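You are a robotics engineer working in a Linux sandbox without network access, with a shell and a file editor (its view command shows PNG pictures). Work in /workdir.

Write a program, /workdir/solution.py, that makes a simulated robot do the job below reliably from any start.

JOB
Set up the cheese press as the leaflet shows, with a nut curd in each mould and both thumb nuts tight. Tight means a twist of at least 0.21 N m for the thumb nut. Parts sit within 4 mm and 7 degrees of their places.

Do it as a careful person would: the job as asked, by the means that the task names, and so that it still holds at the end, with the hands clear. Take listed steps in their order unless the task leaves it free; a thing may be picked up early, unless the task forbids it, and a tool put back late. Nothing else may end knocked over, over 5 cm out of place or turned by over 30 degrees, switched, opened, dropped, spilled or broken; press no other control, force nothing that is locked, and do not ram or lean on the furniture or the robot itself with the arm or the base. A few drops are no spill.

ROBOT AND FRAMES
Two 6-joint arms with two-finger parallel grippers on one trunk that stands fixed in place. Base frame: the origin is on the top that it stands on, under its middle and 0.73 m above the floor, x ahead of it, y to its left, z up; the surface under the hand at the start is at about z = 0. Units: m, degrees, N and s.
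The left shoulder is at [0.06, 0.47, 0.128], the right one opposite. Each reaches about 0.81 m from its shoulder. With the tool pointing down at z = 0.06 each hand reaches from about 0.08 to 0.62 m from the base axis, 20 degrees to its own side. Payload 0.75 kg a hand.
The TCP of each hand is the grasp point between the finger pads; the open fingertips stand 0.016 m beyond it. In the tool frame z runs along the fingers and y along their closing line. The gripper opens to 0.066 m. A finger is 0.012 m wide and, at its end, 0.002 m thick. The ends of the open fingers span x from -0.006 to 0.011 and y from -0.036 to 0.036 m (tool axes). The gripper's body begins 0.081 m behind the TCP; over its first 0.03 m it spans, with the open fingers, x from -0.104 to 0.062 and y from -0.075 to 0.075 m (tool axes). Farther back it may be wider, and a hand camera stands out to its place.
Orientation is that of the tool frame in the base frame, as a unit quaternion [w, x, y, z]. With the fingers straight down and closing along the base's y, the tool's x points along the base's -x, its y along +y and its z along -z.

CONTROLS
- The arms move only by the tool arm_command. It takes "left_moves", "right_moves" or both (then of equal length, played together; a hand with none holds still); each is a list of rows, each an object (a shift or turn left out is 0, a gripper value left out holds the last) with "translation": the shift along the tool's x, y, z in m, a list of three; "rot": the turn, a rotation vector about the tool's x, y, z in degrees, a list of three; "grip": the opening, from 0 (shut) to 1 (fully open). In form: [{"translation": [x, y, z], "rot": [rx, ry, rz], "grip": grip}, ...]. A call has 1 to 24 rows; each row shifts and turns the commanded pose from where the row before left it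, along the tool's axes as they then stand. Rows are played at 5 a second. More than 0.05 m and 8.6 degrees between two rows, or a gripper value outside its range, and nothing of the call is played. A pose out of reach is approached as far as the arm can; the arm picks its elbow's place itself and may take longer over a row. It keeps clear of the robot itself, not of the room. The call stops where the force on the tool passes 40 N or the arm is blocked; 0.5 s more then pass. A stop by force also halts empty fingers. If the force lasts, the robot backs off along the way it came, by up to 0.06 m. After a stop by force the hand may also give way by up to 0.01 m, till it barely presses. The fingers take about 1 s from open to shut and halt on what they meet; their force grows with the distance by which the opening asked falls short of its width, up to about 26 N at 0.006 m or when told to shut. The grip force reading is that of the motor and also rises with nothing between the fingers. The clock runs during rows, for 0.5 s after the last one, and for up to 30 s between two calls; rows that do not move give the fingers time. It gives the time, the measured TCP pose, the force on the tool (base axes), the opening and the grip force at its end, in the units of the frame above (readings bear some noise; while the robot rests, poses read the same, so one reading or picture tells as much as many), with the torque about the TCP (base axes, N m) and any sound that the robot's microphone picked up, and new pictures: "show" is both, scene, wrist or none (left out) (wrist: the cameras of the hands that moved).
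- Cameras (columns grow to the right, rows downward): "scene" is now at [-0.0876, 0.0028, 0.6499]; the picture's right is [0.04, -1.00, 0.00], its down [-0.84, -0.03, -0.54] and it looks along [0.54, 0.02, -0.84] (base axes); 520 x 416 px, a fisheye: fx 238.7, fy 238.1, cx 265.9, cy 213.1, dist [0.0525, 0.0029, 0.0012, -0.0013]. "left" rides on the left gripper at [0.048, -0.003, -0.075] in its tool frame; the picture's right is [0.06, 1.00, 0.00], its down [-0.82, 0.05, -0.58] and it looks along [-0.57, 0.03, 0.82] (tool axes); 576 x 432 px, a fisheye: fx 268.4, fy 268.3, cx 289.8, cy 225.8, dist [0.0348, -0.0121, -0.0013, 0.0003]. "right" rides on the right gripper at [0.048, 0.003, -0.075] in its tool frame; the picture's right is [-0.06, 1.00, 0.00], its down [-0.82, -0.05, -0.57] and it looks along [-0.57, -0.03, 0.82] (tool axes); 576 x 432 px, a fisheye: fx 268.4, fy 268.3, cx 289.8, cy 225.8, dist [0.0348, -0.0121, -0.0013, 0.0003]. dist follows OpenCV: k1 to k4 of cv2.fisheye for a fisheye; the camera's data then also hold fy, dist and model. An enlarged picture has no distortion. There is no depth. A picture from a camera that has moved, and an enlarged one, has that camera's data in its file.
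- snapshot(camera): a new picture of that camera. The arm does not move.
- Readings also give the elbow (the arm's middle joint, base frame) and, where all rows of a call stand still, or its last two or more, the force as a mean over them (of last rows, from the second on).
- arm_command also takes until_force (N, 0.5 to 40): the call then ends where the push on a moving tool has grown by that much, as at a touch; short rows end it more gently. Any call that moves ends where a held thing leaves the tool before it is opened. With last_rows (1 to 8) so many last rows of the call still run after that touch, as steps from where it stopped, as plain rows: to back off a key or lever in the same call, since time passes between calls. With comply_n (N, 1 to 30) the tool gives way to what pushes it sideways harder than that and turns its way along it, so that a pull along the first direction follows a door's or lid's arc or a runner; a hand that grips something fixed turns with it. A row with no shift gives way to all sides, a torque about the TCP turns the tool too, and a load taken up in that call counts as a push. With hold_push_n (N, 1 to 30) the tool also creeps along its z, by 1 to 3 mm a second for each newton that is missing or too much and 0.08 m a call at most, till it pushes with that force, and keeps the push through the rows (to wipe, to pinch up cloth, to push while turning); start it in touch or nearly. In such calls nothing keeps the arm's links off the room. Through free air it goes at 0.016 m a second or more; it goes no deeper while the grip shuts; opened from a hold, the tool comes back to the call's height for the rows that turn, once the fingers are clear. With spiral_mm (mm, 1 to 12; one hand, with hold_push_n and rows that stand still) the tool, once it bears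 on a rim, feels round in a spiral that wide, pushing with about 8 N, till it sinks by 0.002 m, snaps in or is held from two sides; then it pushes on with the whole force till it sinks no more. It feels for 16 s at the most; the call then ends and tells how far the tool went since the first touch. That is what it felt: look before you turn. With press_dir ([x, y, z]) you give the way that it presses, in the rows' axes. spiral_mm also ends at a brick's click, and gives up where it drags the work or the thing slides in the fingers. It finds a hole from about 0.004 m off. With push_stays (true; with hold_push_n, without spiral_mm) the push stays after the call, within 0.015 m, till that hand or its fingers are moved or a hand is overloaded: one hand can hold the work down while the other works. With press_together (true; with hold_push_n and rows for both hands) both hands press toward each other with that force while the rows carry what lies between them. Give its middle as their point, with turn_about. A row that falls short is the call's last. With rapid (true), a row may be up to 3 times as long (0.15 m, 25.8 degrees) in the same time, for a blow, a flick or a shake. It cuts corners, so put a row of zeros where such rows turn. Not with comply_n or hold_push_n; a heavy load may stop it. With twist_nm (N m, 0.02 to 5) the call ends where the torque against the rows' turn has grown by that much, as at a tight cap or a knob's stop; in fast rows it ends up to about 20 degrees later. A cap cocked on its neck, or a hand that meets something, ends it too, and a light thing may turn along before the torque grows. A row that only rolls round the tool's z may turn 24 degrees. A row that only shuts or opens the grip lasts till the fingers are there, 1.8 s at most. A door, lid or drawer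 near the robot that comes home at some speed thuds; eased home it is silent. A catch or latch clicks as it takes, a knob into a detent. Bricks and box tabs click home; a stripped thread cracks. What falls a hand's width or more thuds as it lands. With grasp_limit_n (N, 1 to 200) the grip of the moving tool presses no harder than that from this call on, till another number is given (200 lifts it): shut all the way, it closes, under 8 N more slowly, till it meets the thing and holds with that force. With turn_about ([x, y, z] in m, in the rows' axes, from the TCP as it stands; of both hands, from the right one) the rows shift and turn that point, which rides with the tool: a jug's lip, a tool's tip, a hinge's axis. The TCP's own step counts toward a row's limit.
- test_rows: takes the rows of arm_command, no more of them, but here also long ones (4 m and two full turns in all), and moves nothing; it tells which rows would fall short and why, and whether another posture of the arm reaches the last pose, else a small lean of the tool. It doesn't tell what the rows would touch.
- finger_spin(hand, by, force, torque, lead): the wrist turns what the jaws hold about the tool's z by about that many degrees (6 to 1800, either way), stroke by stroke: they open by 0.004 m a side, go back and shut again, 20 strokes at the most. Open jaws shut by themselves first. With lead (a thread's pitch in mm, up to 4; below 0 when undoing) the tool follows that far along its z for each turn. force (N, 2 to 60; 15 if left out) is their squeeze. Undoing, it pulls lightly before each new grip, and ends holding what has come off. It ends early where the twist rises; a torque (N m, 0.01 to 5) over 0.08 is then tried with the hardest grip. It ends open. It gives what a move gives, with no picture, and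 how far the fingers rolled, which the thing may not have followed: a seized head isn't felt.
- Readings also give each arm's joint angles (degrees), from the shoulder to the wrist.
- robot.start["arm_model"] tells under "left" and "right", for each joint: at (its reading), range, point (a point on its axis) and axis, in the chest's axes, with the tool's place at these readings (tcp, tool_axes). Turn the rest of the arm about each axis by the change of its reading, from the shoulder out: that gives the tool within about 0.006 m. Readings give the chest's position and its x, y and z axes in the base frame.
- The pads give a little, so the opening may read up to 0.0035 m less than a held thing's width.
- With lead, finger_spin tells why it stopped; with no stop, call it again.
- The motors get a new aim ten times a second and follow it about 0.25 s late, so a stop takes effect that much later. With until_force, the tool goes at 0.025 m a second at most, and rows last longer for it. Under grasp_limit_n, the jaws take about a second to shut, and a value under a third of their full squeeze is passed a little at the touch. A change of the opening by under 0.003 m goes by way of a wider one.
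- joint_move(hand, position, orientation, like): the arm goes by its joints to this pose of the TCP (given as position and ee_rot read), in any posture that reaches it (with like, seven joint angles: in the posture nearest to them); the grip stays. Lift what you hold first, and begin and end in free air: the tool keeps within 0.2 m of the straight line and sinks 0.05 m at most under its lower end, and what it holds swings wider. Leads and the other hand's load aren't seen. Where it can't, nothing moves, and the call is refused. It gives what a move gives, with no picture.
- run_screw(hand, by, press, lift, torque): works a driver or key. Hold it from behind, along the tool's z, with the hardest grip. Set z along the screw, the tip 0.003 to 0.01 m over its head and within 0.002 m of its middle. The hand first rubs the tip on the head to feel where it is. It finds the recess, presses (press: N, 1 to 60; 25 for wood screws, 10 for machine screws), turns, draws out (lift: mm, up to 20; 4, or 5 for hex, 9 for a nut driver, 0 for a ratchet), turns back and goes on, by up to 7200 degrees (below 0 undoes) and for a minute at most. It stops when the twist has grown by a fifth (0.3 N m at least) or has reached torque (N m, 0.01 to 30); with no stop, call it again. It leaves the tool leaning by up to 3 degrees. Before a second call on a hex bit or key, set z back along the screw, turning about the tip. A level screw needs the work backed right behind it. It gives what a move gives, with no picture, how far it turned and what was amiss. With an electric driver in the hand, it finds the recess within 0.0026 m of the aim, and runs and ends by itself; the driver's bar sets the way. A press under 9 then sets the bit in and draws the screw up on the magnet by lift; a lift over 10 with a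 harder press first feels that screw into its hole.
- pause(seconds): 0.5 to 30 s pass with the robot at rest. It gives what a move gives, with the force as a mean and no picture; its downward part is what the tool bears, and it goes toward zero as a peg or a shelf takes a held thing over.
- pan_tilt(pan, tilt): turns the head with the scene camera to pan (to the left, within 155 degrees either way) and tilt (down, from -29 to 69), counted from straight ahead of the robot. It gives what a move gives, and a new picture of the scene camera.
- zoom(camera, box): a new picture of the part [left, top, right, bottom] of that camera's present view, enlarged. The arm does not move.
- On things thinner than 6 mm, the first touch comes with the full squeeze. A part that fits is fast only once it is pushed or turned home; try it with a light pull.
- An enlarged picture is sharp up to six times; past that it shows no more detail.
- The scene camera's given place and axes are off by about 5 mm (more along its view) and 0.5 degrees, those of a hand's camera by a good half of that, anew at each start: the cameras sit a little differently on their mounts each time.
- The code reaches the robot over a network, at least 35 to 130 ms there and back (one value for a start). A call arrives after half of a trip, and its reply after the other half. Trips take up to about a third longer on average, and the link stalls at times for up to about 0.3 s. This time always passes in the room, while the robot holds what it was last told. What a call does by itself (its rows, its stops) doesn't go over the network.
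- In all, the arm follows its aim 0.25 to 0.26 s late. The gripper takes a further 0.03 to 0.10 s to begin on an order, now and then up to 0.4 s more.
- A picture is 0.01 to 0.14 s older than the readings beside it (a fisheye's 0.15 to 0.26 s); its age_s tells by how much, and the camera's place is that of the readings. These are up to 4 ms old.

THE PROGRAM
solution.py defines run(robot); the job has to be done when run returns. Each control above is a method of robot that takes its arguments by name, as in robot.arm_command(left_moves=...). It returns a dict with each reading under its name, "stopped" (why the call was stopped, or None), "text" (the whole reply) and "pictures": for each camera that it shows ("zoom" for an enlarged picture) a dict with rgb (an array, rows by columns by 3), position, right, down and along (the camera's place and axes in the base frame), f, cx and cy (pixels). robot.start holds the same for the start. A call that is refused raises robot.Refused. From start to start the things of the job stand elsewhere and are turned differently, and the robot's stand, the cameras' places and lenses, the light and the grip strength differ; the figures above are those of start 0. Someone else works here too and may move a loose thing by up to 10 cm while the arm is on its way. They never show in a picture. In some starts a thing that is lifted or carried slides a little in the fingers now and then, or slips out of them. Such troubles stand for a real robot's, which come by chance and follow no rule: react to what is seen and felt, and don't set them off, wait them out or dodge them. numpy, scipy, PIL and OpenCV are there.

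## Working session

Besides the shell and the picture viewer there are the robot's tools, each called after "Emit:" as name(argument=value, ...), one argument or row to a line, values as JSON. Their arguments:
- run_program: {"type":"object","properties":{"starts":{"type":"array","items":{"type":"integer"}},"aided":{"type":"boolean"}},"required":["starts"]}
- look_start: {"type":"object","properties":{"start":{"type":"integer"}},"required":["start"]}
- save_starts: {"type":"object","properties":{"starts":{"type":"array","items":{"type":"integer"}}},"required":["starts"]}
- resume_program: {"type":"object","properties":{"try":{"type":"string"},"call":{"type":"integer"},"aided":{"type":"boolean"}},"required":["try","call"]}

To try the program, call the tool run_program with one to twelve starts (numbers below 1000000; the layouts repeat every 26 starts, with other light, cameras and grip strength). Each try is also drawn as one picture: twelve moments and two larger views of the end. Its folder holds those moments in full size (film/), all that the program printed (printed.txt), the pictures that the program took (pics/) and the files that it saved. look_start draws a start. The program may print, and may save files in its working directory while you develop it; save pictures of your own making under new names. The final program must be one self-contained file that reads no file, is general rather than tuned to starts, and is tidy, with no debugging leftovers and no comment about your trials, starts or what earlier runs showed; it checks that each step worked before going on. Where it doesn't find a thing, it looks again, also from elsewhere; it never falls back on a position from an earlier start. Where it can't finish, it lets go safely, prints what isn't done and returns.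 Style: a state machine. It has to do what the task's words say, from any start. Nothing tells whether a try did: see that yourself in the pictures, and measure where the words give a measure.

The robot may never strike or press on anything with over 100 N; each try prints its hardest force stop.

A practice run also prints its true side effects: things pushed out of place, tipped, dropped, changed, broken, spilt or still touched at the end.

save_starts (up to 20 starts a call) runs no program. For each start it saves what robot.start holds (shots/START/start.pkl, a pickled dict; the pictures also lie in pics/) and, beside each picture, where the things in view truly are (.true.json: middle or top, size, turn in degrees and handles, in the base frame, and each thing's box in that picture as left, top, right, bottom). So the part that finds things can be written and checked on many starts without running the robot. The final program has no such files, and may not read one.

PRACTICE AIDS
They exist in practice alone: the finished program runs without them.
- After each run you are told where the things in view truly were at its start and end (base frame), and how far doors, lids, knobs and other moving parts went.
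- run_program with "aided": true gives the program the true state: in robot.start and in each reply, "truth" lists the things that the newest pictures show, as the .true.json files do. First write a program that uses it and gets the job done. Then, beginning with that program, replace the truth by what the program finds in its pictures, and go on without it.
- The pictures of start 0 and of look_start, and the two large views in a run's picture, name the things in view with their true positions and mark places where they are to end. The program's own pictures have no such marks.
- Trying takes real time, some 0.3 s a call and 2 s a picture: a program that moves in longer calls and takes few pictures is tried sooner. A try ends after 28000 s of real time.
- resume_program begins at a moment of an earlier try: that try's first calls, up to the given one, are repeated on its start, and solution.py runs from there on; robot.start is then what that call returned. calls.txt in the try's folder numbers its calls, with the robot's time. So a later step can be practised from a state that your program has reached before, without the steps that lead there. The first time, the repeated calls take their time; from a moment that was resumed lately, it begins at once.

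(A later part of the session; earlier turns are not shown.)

View /workdir/v/a.png

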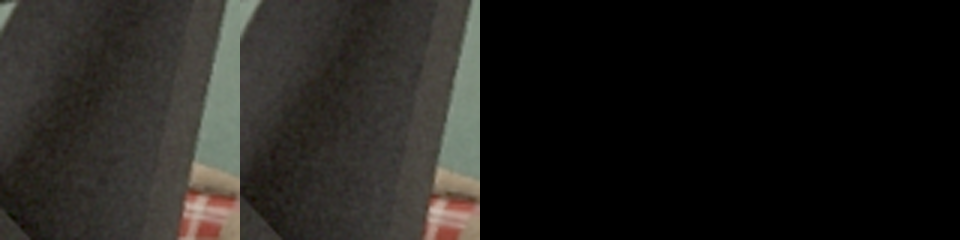

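```bash
cd /workdir && wc -l src/* && cat src/1_geometry.py src/2_parts.py src/3_vision.py
```

```text
  218 src/1_geometry.py
  116 src/2_parts.py
  298 src/3_vision.py
  251 src/4_table.py
  209 src/5_arm.py
  218 src/6_plan.py
  452 src/7_job.py
 1762 total
"""Sets up the nut cheese press: discs, moulds, curds, followers, cross bar, springs, thumb nuts.

The scene camera maps the table. The arms' readings are some degrees off, so each picture of a
hand's camera is fitted to that map, which tells where the hand truly is, and the part between the
fingers is measured in the same way. A state machine (class Job) takes the parts in the leaflet's
order and checks each step. Lengths are in m, angles in degrees, poses are 4 x 4 matrices.
"""
import contextlib
import copy
import itertools
from collections import Counter, namedtuple

import cv2
import numpy as np
from scipy import ndimage
from scipy.optimize import linprog
from scipy.spatial import cKDTree
from scipy.spatial.transform import Rotation

MM = 0.001
X, Y, Z = np.eye(3)


class Setback(Exception):
    """A step did not work; the message says what was seen or felt."""


# ---------------------------------------------------------------- geometry

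def norm(v):
    return np.linalg.norm(v, axis=-1)


def unit(v):
    v = np.asarray(v, float)
    return v / np.maximum(norm(v), 1e-12)[..., None]


def wrap(angle):
    return (angle + 180.0) % 360.0 - 180.0


def heading(v):
    return np.degrees(np.arctan2(v[1], v[0]))


def angle_between(a, b):
    return np.degrees(np.arctan2(norm(np.cross(a, b)), np.dot(a, b)))


def turn(vector):
    """The rotation matrix of a rotation vector."""
    return cv2.Rodrigues(np.radians(np.asarray(vector, float)))[0]


def turn_vector(matrix):
    return Rotation.from_matrix(matrix[:3, :3]).as_rotvec(degrees=True)


def swing(a, b):
    """The shortest rotation that takes direction a to direction b."""
    axis = np.cross(unit(a), unit(b))
    return turn(unit(axis if norm(axis) > 1e-9 else np.cross(a, [0.6, 0.8, 0])) * angle_between(a, b))


def frame(rotation=np.eye(3), place=(0, 0, 0)):
    pose = np.eye(4)
    pose[:3, :3], pose[:3, 3] = rotation, place
    return pose


def shifted(pose, by):
    return frame(pose[:3, :3], pose[:3, 3] + by)


def about(rotation, pivot):
    return frame(rotation, pivot - rotation @ pivot)


def inverse(pose):
    return frame(pose[:3, :3].T, -pose[:3, :3].T @ pose[:3, 3])


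def moved(pose, points):
    return np.asarray(points) @ pose[:3, :3].T + pose[:3, 3]


def ring(count):
    angles = np.arange(count) * 2 * np.pi / count
    return np.stack([np.cos(angles), np.sin(angles), 0 * angles], 1)


def ramp(value, zero, one):
    return np.clip((value - zero) / (one - zero), 0, 1)


# ---------------------------------------------------------------- shapes
# A shape gives its visible edges as rows of point, step along the edge and outward direction
# (zero at a crease), tells which sight lines it blocks, and has points on its skin.

def line_edge(a, b, outward):
    count = max(2, int(norm(b - a) / (2 * MM)))
    points = a + (np.arange(count)[:, None] + 0.5) / count * (b - a)
    return np.hstack([points, np.tile(np.r_[(b - a) / count, outward], (count, 1))])


def slab(start, step, low, high):
    """The stretch of start + t * step that lies between low and high."""
    step = np.where(np.abs(step) < 1e-12, 1e-12, step)
    a, b = (low - start) / step, (high - start) / step
    return np.minimum(a, b), np.maximum(a, b)


class Tube:
    """An upright cylinder or prism with a bore and bevelled ends; its measures are given in mm."""

    def __init__(self, radius, low, high, bore=0, bevels=(0, 0), x=0, outside=True, sides=60):
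        self.radius, self.low, self.high, self.bore = radius * MM, low * MM, high * MM, bore * MM
        self.bevels, self.centre, self.outside = np.array(bevels) * MM, X * x * MM, outside
        self.radial = ring(60)
        self.facets = np.repeat(unit(self.radial.reshape(sides, -1, 3).sum(1)), 60 // sides, axis=0)

    def corners(self):
        """Radius, height, the normals (radial, up) of the faces that meet, and if it is a crease."""
        for radius, side in [(self.radius, 1)] * self.outside + [(self.bore, -1)] * bool(self.bore):
            for height, up, bevel in zip((self.low, self.high), (-1, 1), self.bevels):
                if bevel:
                    yield radius, height - up * bevel, (side, 0), (side, up), up > 0
                    yield radius - side * bevel, height, (side, up), (0, up), False
                else:
                    yield radius, height, (side, 0), (0, up), True

    def edges(self, eye):
        eye = eye - self.centre
        rows = []
        for radius, height, first, second, crease in self.corners():
            radial = self.facets if first[0] > 0 else self.radial
            points = radius * self.radial / (self.radial * radial).sum(1, keepdims=True) + height * Z
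            normals = [n[0] * radial + n[1] * Z for n in (first, second)]
            facing = [((eye - points) * n).sum(1) > 0 for n in normals]
            outline = facing[0] ^ facing[1]
            step = np.cross(Z, radial) * radius * 2 * np.pi / len(radial)
            row = np.hstack([points, step, sum(normals) * outline[:, None]])
            rows.append(row[outline | (facing[0] & crease)])
        if self.outside and norm(eye[:2]) > self.radius:
            spread = np.degrees(np.arccos(self.radius / norm(eye[:2])))
            for side in (-1, 1):
                out = turn(Z * (heading(eye) + side * spread))[:, 0]
                rows.append(line_edge(self.radius * out + (self.low + self.bevels[0]) * Z,
                                      self.radius * out + (self.high - self.bevels[1]) * Z, out))
        return np.vstack(rows) + np.r_[self.centre, np.zeros(6)]

    def blocks(self, eye, points):
        start, step = eye - self.centre, points - eye
        a, b = (step[:, :2] ** 2).sum(1) + 1e-15, step[:, :2] @ start[:2]

        def within(radius):
            root = np.sqrt(np.maximum(b * b - a * (start[:2] @ start[:2] - radius ** 2), 0))
            return (-b - root) / a, (-b + root) / a

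        skin = 0.15 * MM
        enter, leave = slab(start[2], step[:, 2], self.low + self.bevels[0] + skin,
                            self.high - self.bevels[1] - skin)
        outer = within(self.radius - skin)
        enter = np.maximum(np.maximum(enter, outer[0]), 0)
        leave = np.minimum(np.minimum(leave, outer[1]), 1)
        inner = within(self.bore + skin)
        return (enter < leave) & ~((inner[0] <= enter) & (leave <= inner[1]))

    def skin(self):
        levels = np.linspace(self.low, self.high, 2 + int((self.high - self.low) / (10 * MM)))
        rim = self.radius * ring(16 if self.radius > 10 * MM else 6)
        return np.vstack([self.centre + rim + level * Z for level in levels])


class Block:
    """A box that stands on z = 0; its measures are given in mm. Unless `whole`, only its top is seen."""

    def __init__(self, length, width, height, rounding=0, whole=False):
        self.half = np.array([length, width, 0]) * MM / 2
        self.height, self.rounding, self.whole = height * MM, rounding * MM, whole

    def edges(self, eye):
        rows = []
        for out in (X, Y, -X, -Y):
            along = np.cross(Z, out)
            along = along * (abs(along @ self.half) - 2 * self.rounding)
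            middle = out * self.half + self.height * Z - 0.3 * self.rounding * (out + Z)
            facing = (eye - middle) @ out > 0
            rows.append(line_edge(middle - along, middle + along, out * (not facing)))
            if facing and self.whole:
                middle = middle - (self.height - 0.6 * self.rounding) * Z
                rows.append(line_edge(middle - along, middle + along, -Z))
        return np.vstack(rows)

    def blocks(self, eye, points):
        skin = 0.3 * self.rounding + 0.15 * MM
        enter, leave = slab(eye, points - eye, skin - self.half, self.half + self.height * Z - skin)
        return np.maximum(enter.max(1), 0) < np.minimum(leave.min(1), 1)

    def skin(self):
        spans = [np.linspace(-h, h, 2 + int(h / (6 * MM))) for h in self.half[:2]]
        return np.array([(x, y, self.height) for x in spans[0] for y in spans[1]])


class Wires:
    """Fixed straight edges, each as start, end and outward direction."""

    def __init__(self, lines):
        self.rows = np.vstack([line_edge(*line) for line in lines])

    def edges(self, eye):
        return self.rows

    def blocks(self, eye, points):
        return np.zeros(len(points), bool)


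# ---------------------------------------------------------------- the parts

PLATE, PIN_X, ROD_X, ROD_TOP = 16, 41, 100, 146  # measures of the press base, mm
BOARD_TOP = 10 * MM

SHAPES = {
    "board": [Block(720, 320, 10, rounding=2)],
    "leaflet": [Block(432, 326, 1)],
    "base": [Block(250, 90, PLATE, rounding=1.5)]
    + [Tube(4, PLATE, PLATE + 8, bevels=(0, 1), x=side * PIN_X) for side in (-1, 1)]
    + [Tube(4, PLATE, ROD_TOP, bevels=(0, 1.2), x=side * ROD_X) for side in (-1, 1)],
    "disc": [Tube(24, 0, 10, bore=4.7, bevels=(1, 1))],
    "mould": [Tube(29, 0, 50, bore=25, bevels=(1, 1))],
    "curd": [Tube(23, 0, 28, bevels=(2, 2))],
    "follower": [Tube(24.2, 0, 10, bevels=(1, 0)), Tube(12, 10, 36, bevels=(0, 0.8))],
    "bar": [Block(240, 30, 12, rounding=0.5, whole=True)]
    + [Tube(12, 0, 12, bore=4.5, x=side * ROD_X, outside=False) for side in (-1, 1)],
    "spring": [Tube(8.3, 0, 24, bore=6.5, bevels=(1, 1))],
    "nut": [Tube(15.2, 0, 16, bore=4.4, bevels=(1, 1), sides=10)],
}

# In mm: the width at the grip, the grip's height on the part, the seat along the base and above its
# underside, the height at which the part meets what guides it, and how far off it may then be.
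# `guide` names the part on which it is centred.
Part = namedtuple("Part", "width grip x seat entry play guide")
PARTS = {
    "disc": Part(48, 5.5, PIN_X, PLATE, PLATE + 8, 1.2, None),
    "mould": Part(58, 35, PIN_X, PLATE, PLATE + 10, 1.4, "disc"),
    "curd": Part(46, 21, PIN_X, PLATE + 10, PLATE + 50, 1.5, "mould"),
    "follower": Part(24, 23, PIN_X, PLATE + 38, PLATE + 50, 1.3, "mould"),
    "bar": Part(30, 5.5, 0, PLATE + 74, ROD_TOP, 1.1, None),
    "spring": Part(17, 16, ROD_X, PLATE + 86, ROD_TOP, 1.4, None),
    "nut": Part(31, 6.5, ROD_X, ROD_TOP - 11.7, ROD_TOP, 1.1, None),
}
STEPS = [(kind, end) for kind in PARTS for end in ((0,) if kind == "bar" else (-1, 1))]


class Thing:
    """A part and its pose; the origin is the middle of its underside, z is its axis."""

    def __init__(self, kind, pose, shapes=None):
        self.kind, self.pose, self.shapes = kind, pose, shapes or SHAPES[kind]

    @property
    def foot(self):
        return self.pose[:3, 3]

    @property
    def axis(self):
        return self.pose[:3, 2]

    @property
    def height(self):
        return max(s.high if isinstance(s, Tube) else s.height for s in self.shapes)

    @property
    def middle(self):
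        return self.foot + self.axis * self.height / 2

    def at(self, pose):
        return Thing(self.kind, pose, self.shapes)

    def flipped(self):
        return self.at(self.pose @ about(turn(Y * 180), Z * self.height / 2))

    def skin(self):
        return moved(self.pose, np.vstack([shape.skin() for shape in self.shapes]))

    def edges(self, eye):
        rows = np.vstack([shape.edges(moved(inverse(self.pose), eye)) for shape in self.shapes])
        rows = (rows.reshape(-1, 3) @ self.pose[:3, :3].T).reshape(-1, 9)
        return rows + np.r_[self.foot, np.zeros(6)]

    def blocks(self, eye, points):
        back = inverse(self.pose)
        eye, points = moved(back, eye), moved(back, points)
        return np.any([shape.blocks(eye, points) for shape in self.shapes], axis=0)


# ---------------------------------------------------------------- the gripper
# Points of a finger in mm: x and z in the tool frame, y outward from its tip.

FINGER_EDGES = [((-2.0, 0.26, 14), (-25.1, 6.7, -50), (-1, 0, 0)),
                ((9.3, 3.75, 14), (17.6, 22.0, -28), (1, 1, 0))]
FINGER_LUMPS = [[(-2, 0, 16), (9, 0, 16), (9, 3, 16), (-29, 7, -58), (-29, 28, -58), (20, 5, -40), (20, 27, -40)],
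                [(x, y, z) for y in (6, 29) for x, z in ((20, -39), (29, -46), (31, -55), (22, -80), (-22, -80), (-22, -58))]]
# Boxes round the gripper, as low and high corner in mm: those of a finger, and those of its body.
FINGER_BOXES = [((-3, 0, 10), (10, 5, 16)), ((-7, 0, 0), (12, 10, 10)), ((-13, 1, -15), (15, 16, 0)),
                ((-18, 3, -30), (18, 23, -15)), ((-29, 4, -81), (31, 29, -30))]
BODY_BOXES = [((-22, -75, -111), (22, 75, -81)), ((20, -24, -130), (75, 24, -73)),
              ((-106, -28, -150), (-20, 28, -96)), ((-35, -35, -235), (35, 35, -111))]


def finger_points(points, side, opening):
    return (np.array(points) * MM + Y * opening / 2) * [1, side, 1]


def finger_edges(opening):
    return Wires([(*finger_points((a, b), side, opening), np.array(out) * [1, side, 1])
                  for side in (-1, 1) for a, b, out in FINGER_EDGES])


def gripper_boxes(opening):
    fingers = [np.sort(finger_points(FINGER_BOXES, side, opening), axis=1) for side in (-1, 1)]
    return np.vstack([*fingers, np.array(BODY_BOXES) * MM])


def mask_fingers(view, tool, opening):
    for side, lump in itertools.product((-1, 1), FINGER_LUMPS):
        corners = moved(tool, finger_points(lump, side, opening))
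        points = np.vstack([np.linspace(a, b, 6) for a, b in itertools.combinations(corners, 2)])
        hull = cv2.convexHull(np.int32(view.project(points)))
        cv2.fillConvexPoly(view.usable, hull, 0)
        cv2.polylines(view.usable, [hull], True, 0, 5)


# ---------------------------------------------------------------- pictures

# Colours as logarithms of brightness, of red over green and of green over blue, counted from the
# board's, with the things that show them.
PALETTE = [("board", 0, 0, 0), ("board", -0.7, 0.02, 0), ("table", 0.36, 0.28, 0.08), ("table", -0.4, 0.32, 0.11),
           ("cloth mould", 0.2, 0.2, 0.03), ("cloth", -0.3, 0.75, -0.02), ("cloth", 0.1, 0.42, -0.04),
           ("base leaflet mould spring nut", 0.35, 0.17, -0.07), ("base leaflet mould spring nut", -0.7, 0.16, -0.1),
           ("disc", 0, -0.29, -0.47), ("curd", 0.7, 0.22, 0.15), ("curd", 0.1, 0.29, 0.28),
           ("follower", -0.12, 0.47, 0.29), ("bar", -0.55, 0.5, 0.1)]


def tones(rgb):
    return np.log(rgb + 12) @ np.float32([(1 / 3, 1, 0), (1 / 3, -1, 1), (1 / 3, 0, -1)])


def nearest_colours(rgb, green):
    """The numbers of the palette's colours, given the board's tones in that camera."""
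    weights = np.float32([0.1, 1, 1])
    palette = np.float32([entry[1:] for entry in PALETTE]) * weights
    return ((tones(rgb) - green) * weights @ palette.T - (palette ** 2).sum(1) / 2).argmax(-1)


def coloured_like(kind, numbers):
    return np.array([kind in entry[0] for entry in PALETTE])[numbers]


class View:
    """A picture with the lens and the pose of its camera; `usable` masks the pixels to trust."""

    def __init__(self, picture, camera=None):
        self.camera, self.image = camera, np.float32(picture["rgb"])
        axes = np.array([picture["right"], picture["down"], picture["along"]]).T
        self.pose = self.given = frame(Rotation.from_matrix(axes).as_matrix(), picture["position"])
        self.focal = np.array([picture["f"], picture.get("fy", picture["f"])])
        self.centre = np.array([picture["cx"], picture["cy"]])
        self.size = np.array(self.image.shape[1::-1])
        self.usable = np.ones(self.image.shape[:2], np.uint8)
        self.angles = np.radians(np.linspace(0, 85, 851))
        self.radii = np.tan(self.angles)
        if picture.get("model") == "fisheye":
            self.radii = self.angles * np.polyval([*picture["dist"][::-1], 1], self.angles ** 2)
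            rows, columns = np.indices(self.usable.shape)
            self.usable[np.hypot(columns - self.centre[0], rows - self.centre[1]) > 0.48 * self.size[0]] = 0

    @property
    def eye(self):
        return self.pose[:3, 3]

    def project(self, points):
        local = moved(inverse(self.pose), points)
        radius = np.interp(np.arctan2(norm(local[..., :2]), local[..., 2]), self.angles, self.radii)
        return self.centre + self.focal * unit(local[..., :2]) * radius[..., None]

    def rays(self, pixels):
        flat = (np.asarray(pixels) - self.centre) / self.focal
        angle = np.interp(norm(flat), self.radii, self.angles)[..., None]
        return np.concatenate([unit(flat) * np.sin(angle), np.cos(angle)], -1) @ self.pose[:3, :3].T

    def on_level(self, pixels, height):
        rays = self.rays(pixels)
        return self.eye + rays * ((height - self.eye[2]) / np.minimum(rays[..., 2:], -1e-3))

    def shows(self, pixels):
        inside = np.all((pixels > 2) & (pixels < self.size - 3), axis=-1)
        index = np.int32(np.clip(pixels + 0.5, 0, self.size - 1))
        return inside & (self.usable[index[..., 1], index[..., 0]] > 0)

    def sees(self, points, things):
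        return self.shows(self.project(points)) & ~np.any([thing.blocks(self.eye, points) for thing in things], axis=0)

    def zoom(self, robot, pixel):
        """A new picture round a pixel, six times enlarged, from this view's camera as it stands."""
        half = self.size[0] // 12 + 1
        middle = np.int32(np.clip(pixel, half, self.size - half))
        box = [*(middle - half).tolist(), *(middle + half).tolist()]
        view = View(robot.zoom(camera=self.camera, box=box)["pictures"]["zoom"])
        view.pose = self.pose @ inverse(self.given) @ view.given
        return view

    def colours(self, pixels, blur=0):
        image = cv2.GaussianBlur(self.image, (0, 0), blur) if blur else self.image
        return cv2.remap(image, np.float32(pixels), None, cv2.INTER_LINEAR, borderMode=cv2.BORDER_REPLICATE)


class Chart:
    """The table as seen from one place, cell by cell: its colours, and the cells that no known thing explains."""

    CELL = 1.5 * MM
    POINTS = np.mgrid[-0.03:0.69:CELL, -0.66:0.66:CELL, BOARD_TOP:1].transpose(1, 2, 3, 0)[:, :, 0]

    def __init__(self, wide, closeups=(), green=None):
        self.views, self.eye = list(closeups) or [wide], wide.eye
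        rgb, sharp = np.zeros((2, *self.POINTS.shape), np.float32)
        self.open = np.zeros(rgb.shape[:2], bool)
        for view in [wide, *closeups]:
            coarse = np.float32(view.project(self.POINTS[::4, ::4] + 1.5 * self.CELL * (X + Y)))
            pixels = cv2.resize(coarse, None, fx=4, fy=4)[:len(rgb), :rgb.shape[1]]
            shown = cv2.remap(view.usable, pixels, None, cv2.INTER_NEAREST) > 0
            rgb[shown], sharp[shown] = view.colours(pixels, blur=1.2)[shown], view.colours(pixels)[shown]
            self.open |= shown
        if green is None:
            hues = tones(rgb[self.open][::7])
            green = np.median(hues[np.abs(hues[:, 1] - np.percentile(hues[:, 1], 10)) < 0.05], axis=0)
        self.green, self.numbers = green, nearest_colours(rgb, green)
        self.roughness = cv2.GaussianBlur(np.abs(tones(sharp) - tones(rgb))[..., 0], (0, 0), 2)

    def cells(self, points):
        rays = points - self.eye
        spots = self.eye + rays * (BOARD_TOP - self.eye[2]) / np.minimum(rays[..., 2:], -MM)
        return np.int32(np.round((spots - self.POINTS[0, 0])[..., :2] / self.CELL))

    def window(self, low, high):
        return tuple(slice(*np.clip((a, b), 0, size)) for a, b, size in zip(low, high, self.open.shape))

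    def outline(self, thing):
        """A window of cells round a thing, and those in it that the thing covers."""
        cells = self.cells(thing.skin())
        window = self.window(cells.min(0) - 12, cells.max(0) + 12)
        behind = self.eye + 1.3 * (self.POINTS[window] - self.eye)
        return window, thing.blocks(self.eye, behind.reshape(-1, 3)).reshape(behind.shape[:2])

    def explain(self, thing):
        window, covered = self.outline(thing)
        if covered.any():
            self.open[window] &= ~ndimage.binary_dilation(covered)

    def hides(self, thing):
        window, covered = self.outline(thing)
        return (covered & self.open[window]).sum() <= 0.6 * covered.sum()

    def matches(self, thing, reach, count=1):
        """The places within reach where a thing's colour fills its outline and ends there, as score and thing."""
        window, covered = self.outline(thing)
        if not covered.any():
            return [(0.0, thing)]
        low, high, steps = np.array([s.start for s in window]), np.array([s.stop for s in window]), int(reach / self.CELL)
        around = self.window(low - steps, high + steps)
        known = np.float32(self.open[around])
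        alike = coloured = known * coloured_like(thing.kind, self.numbers[around])
        if thing.kind == "spring":
            alike = (0.3 * known + 0.7 * coloured) * ramp(self.roughness[around], 0.02, 0.05)

        def share(marked, cells):
            hits, seen = (cv2.matchTemplate(image, np.float32(cells), cv2.TM_CCORR) for image in (marked, known))
            return hits / np.maximum(0.8 * seen + 0.2 * cells.sum(), 1)

        scores = share(alike, covered) - share(coloured, ndimage.binary_dilation(covered, iterations=3) & ~covered)
        found = []
        for _ in range(count):
            peak = np.unravel_index(scores.argmax(), scores.shape)
            shift = (np.add(peak, [s.start for s in around]) - low) * self.CELL
            shift *= (self.eye[2] - thing.middle[2]) / (self.eye[2] - BOARD_TOP) if thing.kind in PARTS else 1
            found.append((float(scores[peak]), thing.at(shifted(thing.pose, np.r_[shift, 0]))))
            cv2.circle(scores, (int(peak[1]), int(peak[0])), int(np.sqrt(covered.sum())), -1.0, -1)
        return found


def colour_match(views, green, part, others):
    """The share of a part that shows its colour, as far as it is in sight."""
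    points = part.middle + 0.9 * (part.skin() - part.middle)
    others = [other for other in others if other is not part]
    rgb = np.vstack([view.colours(view.project(points)[None])[0, view.sees(points, others)] for view in views])
    return (coloured_like(part.kind, nearest_colours(rgb, green)).sum() + 1) / (len(rgb) + 2)


def coil_match(views, spring, others):
    """How well the stripes in the pictures run along the coils of a spring, from -1 to 1."""
    rings = np.vstack([(ring(24) * radius + Z * height) * MM for radius in (6.4, 8.4) for height in range(2, 23, 2)])
    points, ahead = moved(spring.pose, rings), moved(spring.pose @ frame(turn(Z)), rings)
    changes = np.zeros((0, 2))
    for view in views:
        pixels = view.project(points)
        along = unit(view.project(ahead) - pixels)
        steps = np.stack([along[:, ::-1] * [1, -1], along], 1)
        change = tones(view.colours(pixels[:, None] + steps)) - tones(view.colours(pixels[:, None] - steps))
        changes = np.vstack([changes, np.abs(change[view.sees(points, [spring, *others]), :, 0])])
    across, along = changes.sum(0)
    return (across - along) / (across + along + 0.05 * len(changes) + 1)


# ---------------------------------------------------------------- fitting shapes to pictures

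class Probes:
    """Points on the visible edges of things, each with the picture's edges found across it."""

    PEAKS = 5

    def __init__(self, view, things, others, pivot, spread, spacing):
        edges = np.vstack([thing.edges(view.eye) for thing in things])
        pixels = view.project(edges[:, :3])
        along = view.project(edges[:, :3] + edges[:, 3:6] / 2) - view.project(edges[:, :3] - edges[:, 3:6] / 2)
        keep = view.shows(pixels)
        keep &= np.diff(np.cumsum(norm(along) * keep) // spacing, prepend=0) > 0
        for thing in [*things, *others]:
            keep[keep] = ~thing.blocks(view.eye, edges[keep, :3])
        edges, pixels, along = edges[keep], pixels[keep], unit(along[keep])
        points = edges[:, :3]
        normals = along[:, ::-1] * [1, -1]
        slope = np.stack([((view.project(points + axis * 1e-4) - pixels) * normals).sum(1) / 1e-4
                          for axis in (X, Y, Z)], 1)
        self.pixels, self.normals = pixels, normals
        self.slopes = np.hstack([slope, np.radians(np.cross(points - pivot, slope))]) @ spread
        self.offsets = self.strengths = np.zeros((0, self.PEAKS))
        if len(points):
            self.search(view, along)

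    def search(self, view, along):
        reach = int(np.clip(3 * np.percentile(norm(self.slopes), 80) + 4, 7, 60))
        steps = np.arange(-reach, reach + 1.0)
        lines = self.pixels[:, None] + steps[:, None] * self.normals[:, None]
        colours = np.mean([view.colours(lines + s * along[:, None]) for s in (-1.5, 0, 1.5)], axis=0)
        mean = ndimage.gaussian_filter1d(colours, 1.0, axis=1)
        change = ndimage.gaussian_filter1d(colours, 0.8, axis=1, order=1)
        shade = (change * unit(mean + 1)).sum(2)
        hue = np.sqrt(np.maximum((change ** 2).sum(2) - shade ** 2, 0))
        contrast = np.hypot(shade, 3 * hue)
        left, middle, right = contrast[:, :-2], contrast[:, 1:-1], contrast[:, 2:]
        sharp = (contrast - 0.7 * ndimage.grey_opening(contrast, size=(1, 7))) / (norm(mean) + 40)
        strength = (sharp ** 2 / (sharp ** 2 + 0.025 ** 2) * view.shows(lines))[:, 1:-1]
        strength *= (middle > left) & (middle >= right)
        offset = steps[1:-1] + 0.5 * (left - right) / np.minimum(left - 2 * middle + right, -1e-6)
        best = np.argsort(-strength, axis=1)[:, :self.PEAKS]
        self.offsets = np.clip(np.take_along_axis(offset, best, 1), -99, 99)
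        self.strengths = np.take_along_axis(strength, best, 1)


def leeway(shift, tilt, axes=np.eye(3)):
    """How far a pose may be off: shifts (mm) along and turns about the given axes."""
    sizes = np.r_[np.ones(3) * shift * MM, np.ones(3) * tilt]
    return np.kron(np.eye(2), axes[:3, :3]) * sizes


def sliding(shift, yaw):
    return leeway([shift, shift, 0.001], [0.001, 0.001, yaw])


class Fit:
    """The rigid motion that lays the edges of `things` onto those in the views.

    `spread` (see leeway) says how far they may be off, turning about `pivot`; `others` may hide
    them. `support` is the share of their edges that was found, `variance` what is left of the spread.
    """

    def __init__(self, views, things, spread, pivot, others=(), starts=40, spacing=5):
        random = np.random.default_rng(0)
        state = np.zeros(6)
        for share, count in ((1, starts), (0.25, starts // 4), (0.05, 1)):
            motion = self.motion_of(spread @ state, pivot)
            placed = [thing.at(motion @ thing.pose) for thing in things]
            probes = [Probes(v, placed, others, moved(motion, pivot), spread * share, spacing) for v in views]
            slopes, offsets, strengths = (np.vstack([getattr(p, name) for p in probes])
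                                          for name in ("slopes", "offsets", "strengths"))
            self.count = len(slopes)
            if self.count < 8:
                self.motion, self.support, self.variance = np.eye(4), 0.0, spread @ spread.T
                return
            trials = random.normal(size=(max(count, 1), 6)) * share
            trials[0] = 0
            step, found, stiffness = self.settle(slopes / share, offsets, strengths, state, trials,
                                                 max(1.5, 0.6 * np.median(norm(slopes))))
            state = state + step
        self.motion = self.motion_of(spread @ state, pivot)
        self.support = float(found.mean())
        self.variance = spread @ np.linalg.inv(stiffness) @ spread.T

    def move_cameras(self, views):
        """Takes the things to be where the map has them, and the cameras to be off."""
        for view in views:
            view.pose = inverse(self.motion) @ view.pose

    @staticmethod
    def motion_of(change, pivot):
        return shifted(about(turn(change[3:]), pivot), change[:3])

    @staticmethod
    def settle(slopes, offsets, strengths, state, trials, widest):
        """Draws each trial toward the nearest edges, ever more narrowly, and keeps the best."""
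        products = (slopes[:, :, None] * slopes[:, None]).reshape(-1, 36)
        for width in [*np.geomspace(widest, 0.7, 8), 0.7, 0.7]:
            gaps = offsets - (trials @ slopes.T)[..., None]
            near = strengths * np.exp(-0.5 * np.minimum((gaps / width) ** 2, 50))
            pull = near / (near.sum(2, keepdims=True) + 0.2) / (2 * width ** 2)
            stiffness = (pull.sum(2) @ products).reshape(-1, 6, 6) + np.eye(6)
            force = (pull * gaps).sum(2) @ slopes - state - trials
            trials = trials + np.linalg.solve(stiffness, force[..., None])[..., 0]
        found = (strengths * np.exp(-0.5 * np.minimum(gaps ** 2, 50))).max(2)
        best = np.argmax(found.sum(1) - ((state + trials) ** 2).sum(1))
        return trials[best], found[best], stiffness[best]


def fitted(views, thing, spread, pivot, others, starts):
    """The fit of one thing, and the thing as fitted. A nut is tried in several turns, for its facets."""
    guesses = [thing.at(thing.pose @ frame(turn(Z * yaw))) for yaw in range(0, 36, 6 if thing.kind == "nut" else 36)]
    fits = [(Fit(views, [guess], spread, pivot, others, starts), guess) for guess in guesses]
    fit, guess = max(fits, key=lambda pair: pair[0].support)
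    return fit, guess.at(fit.motion @ guess.pose)
```

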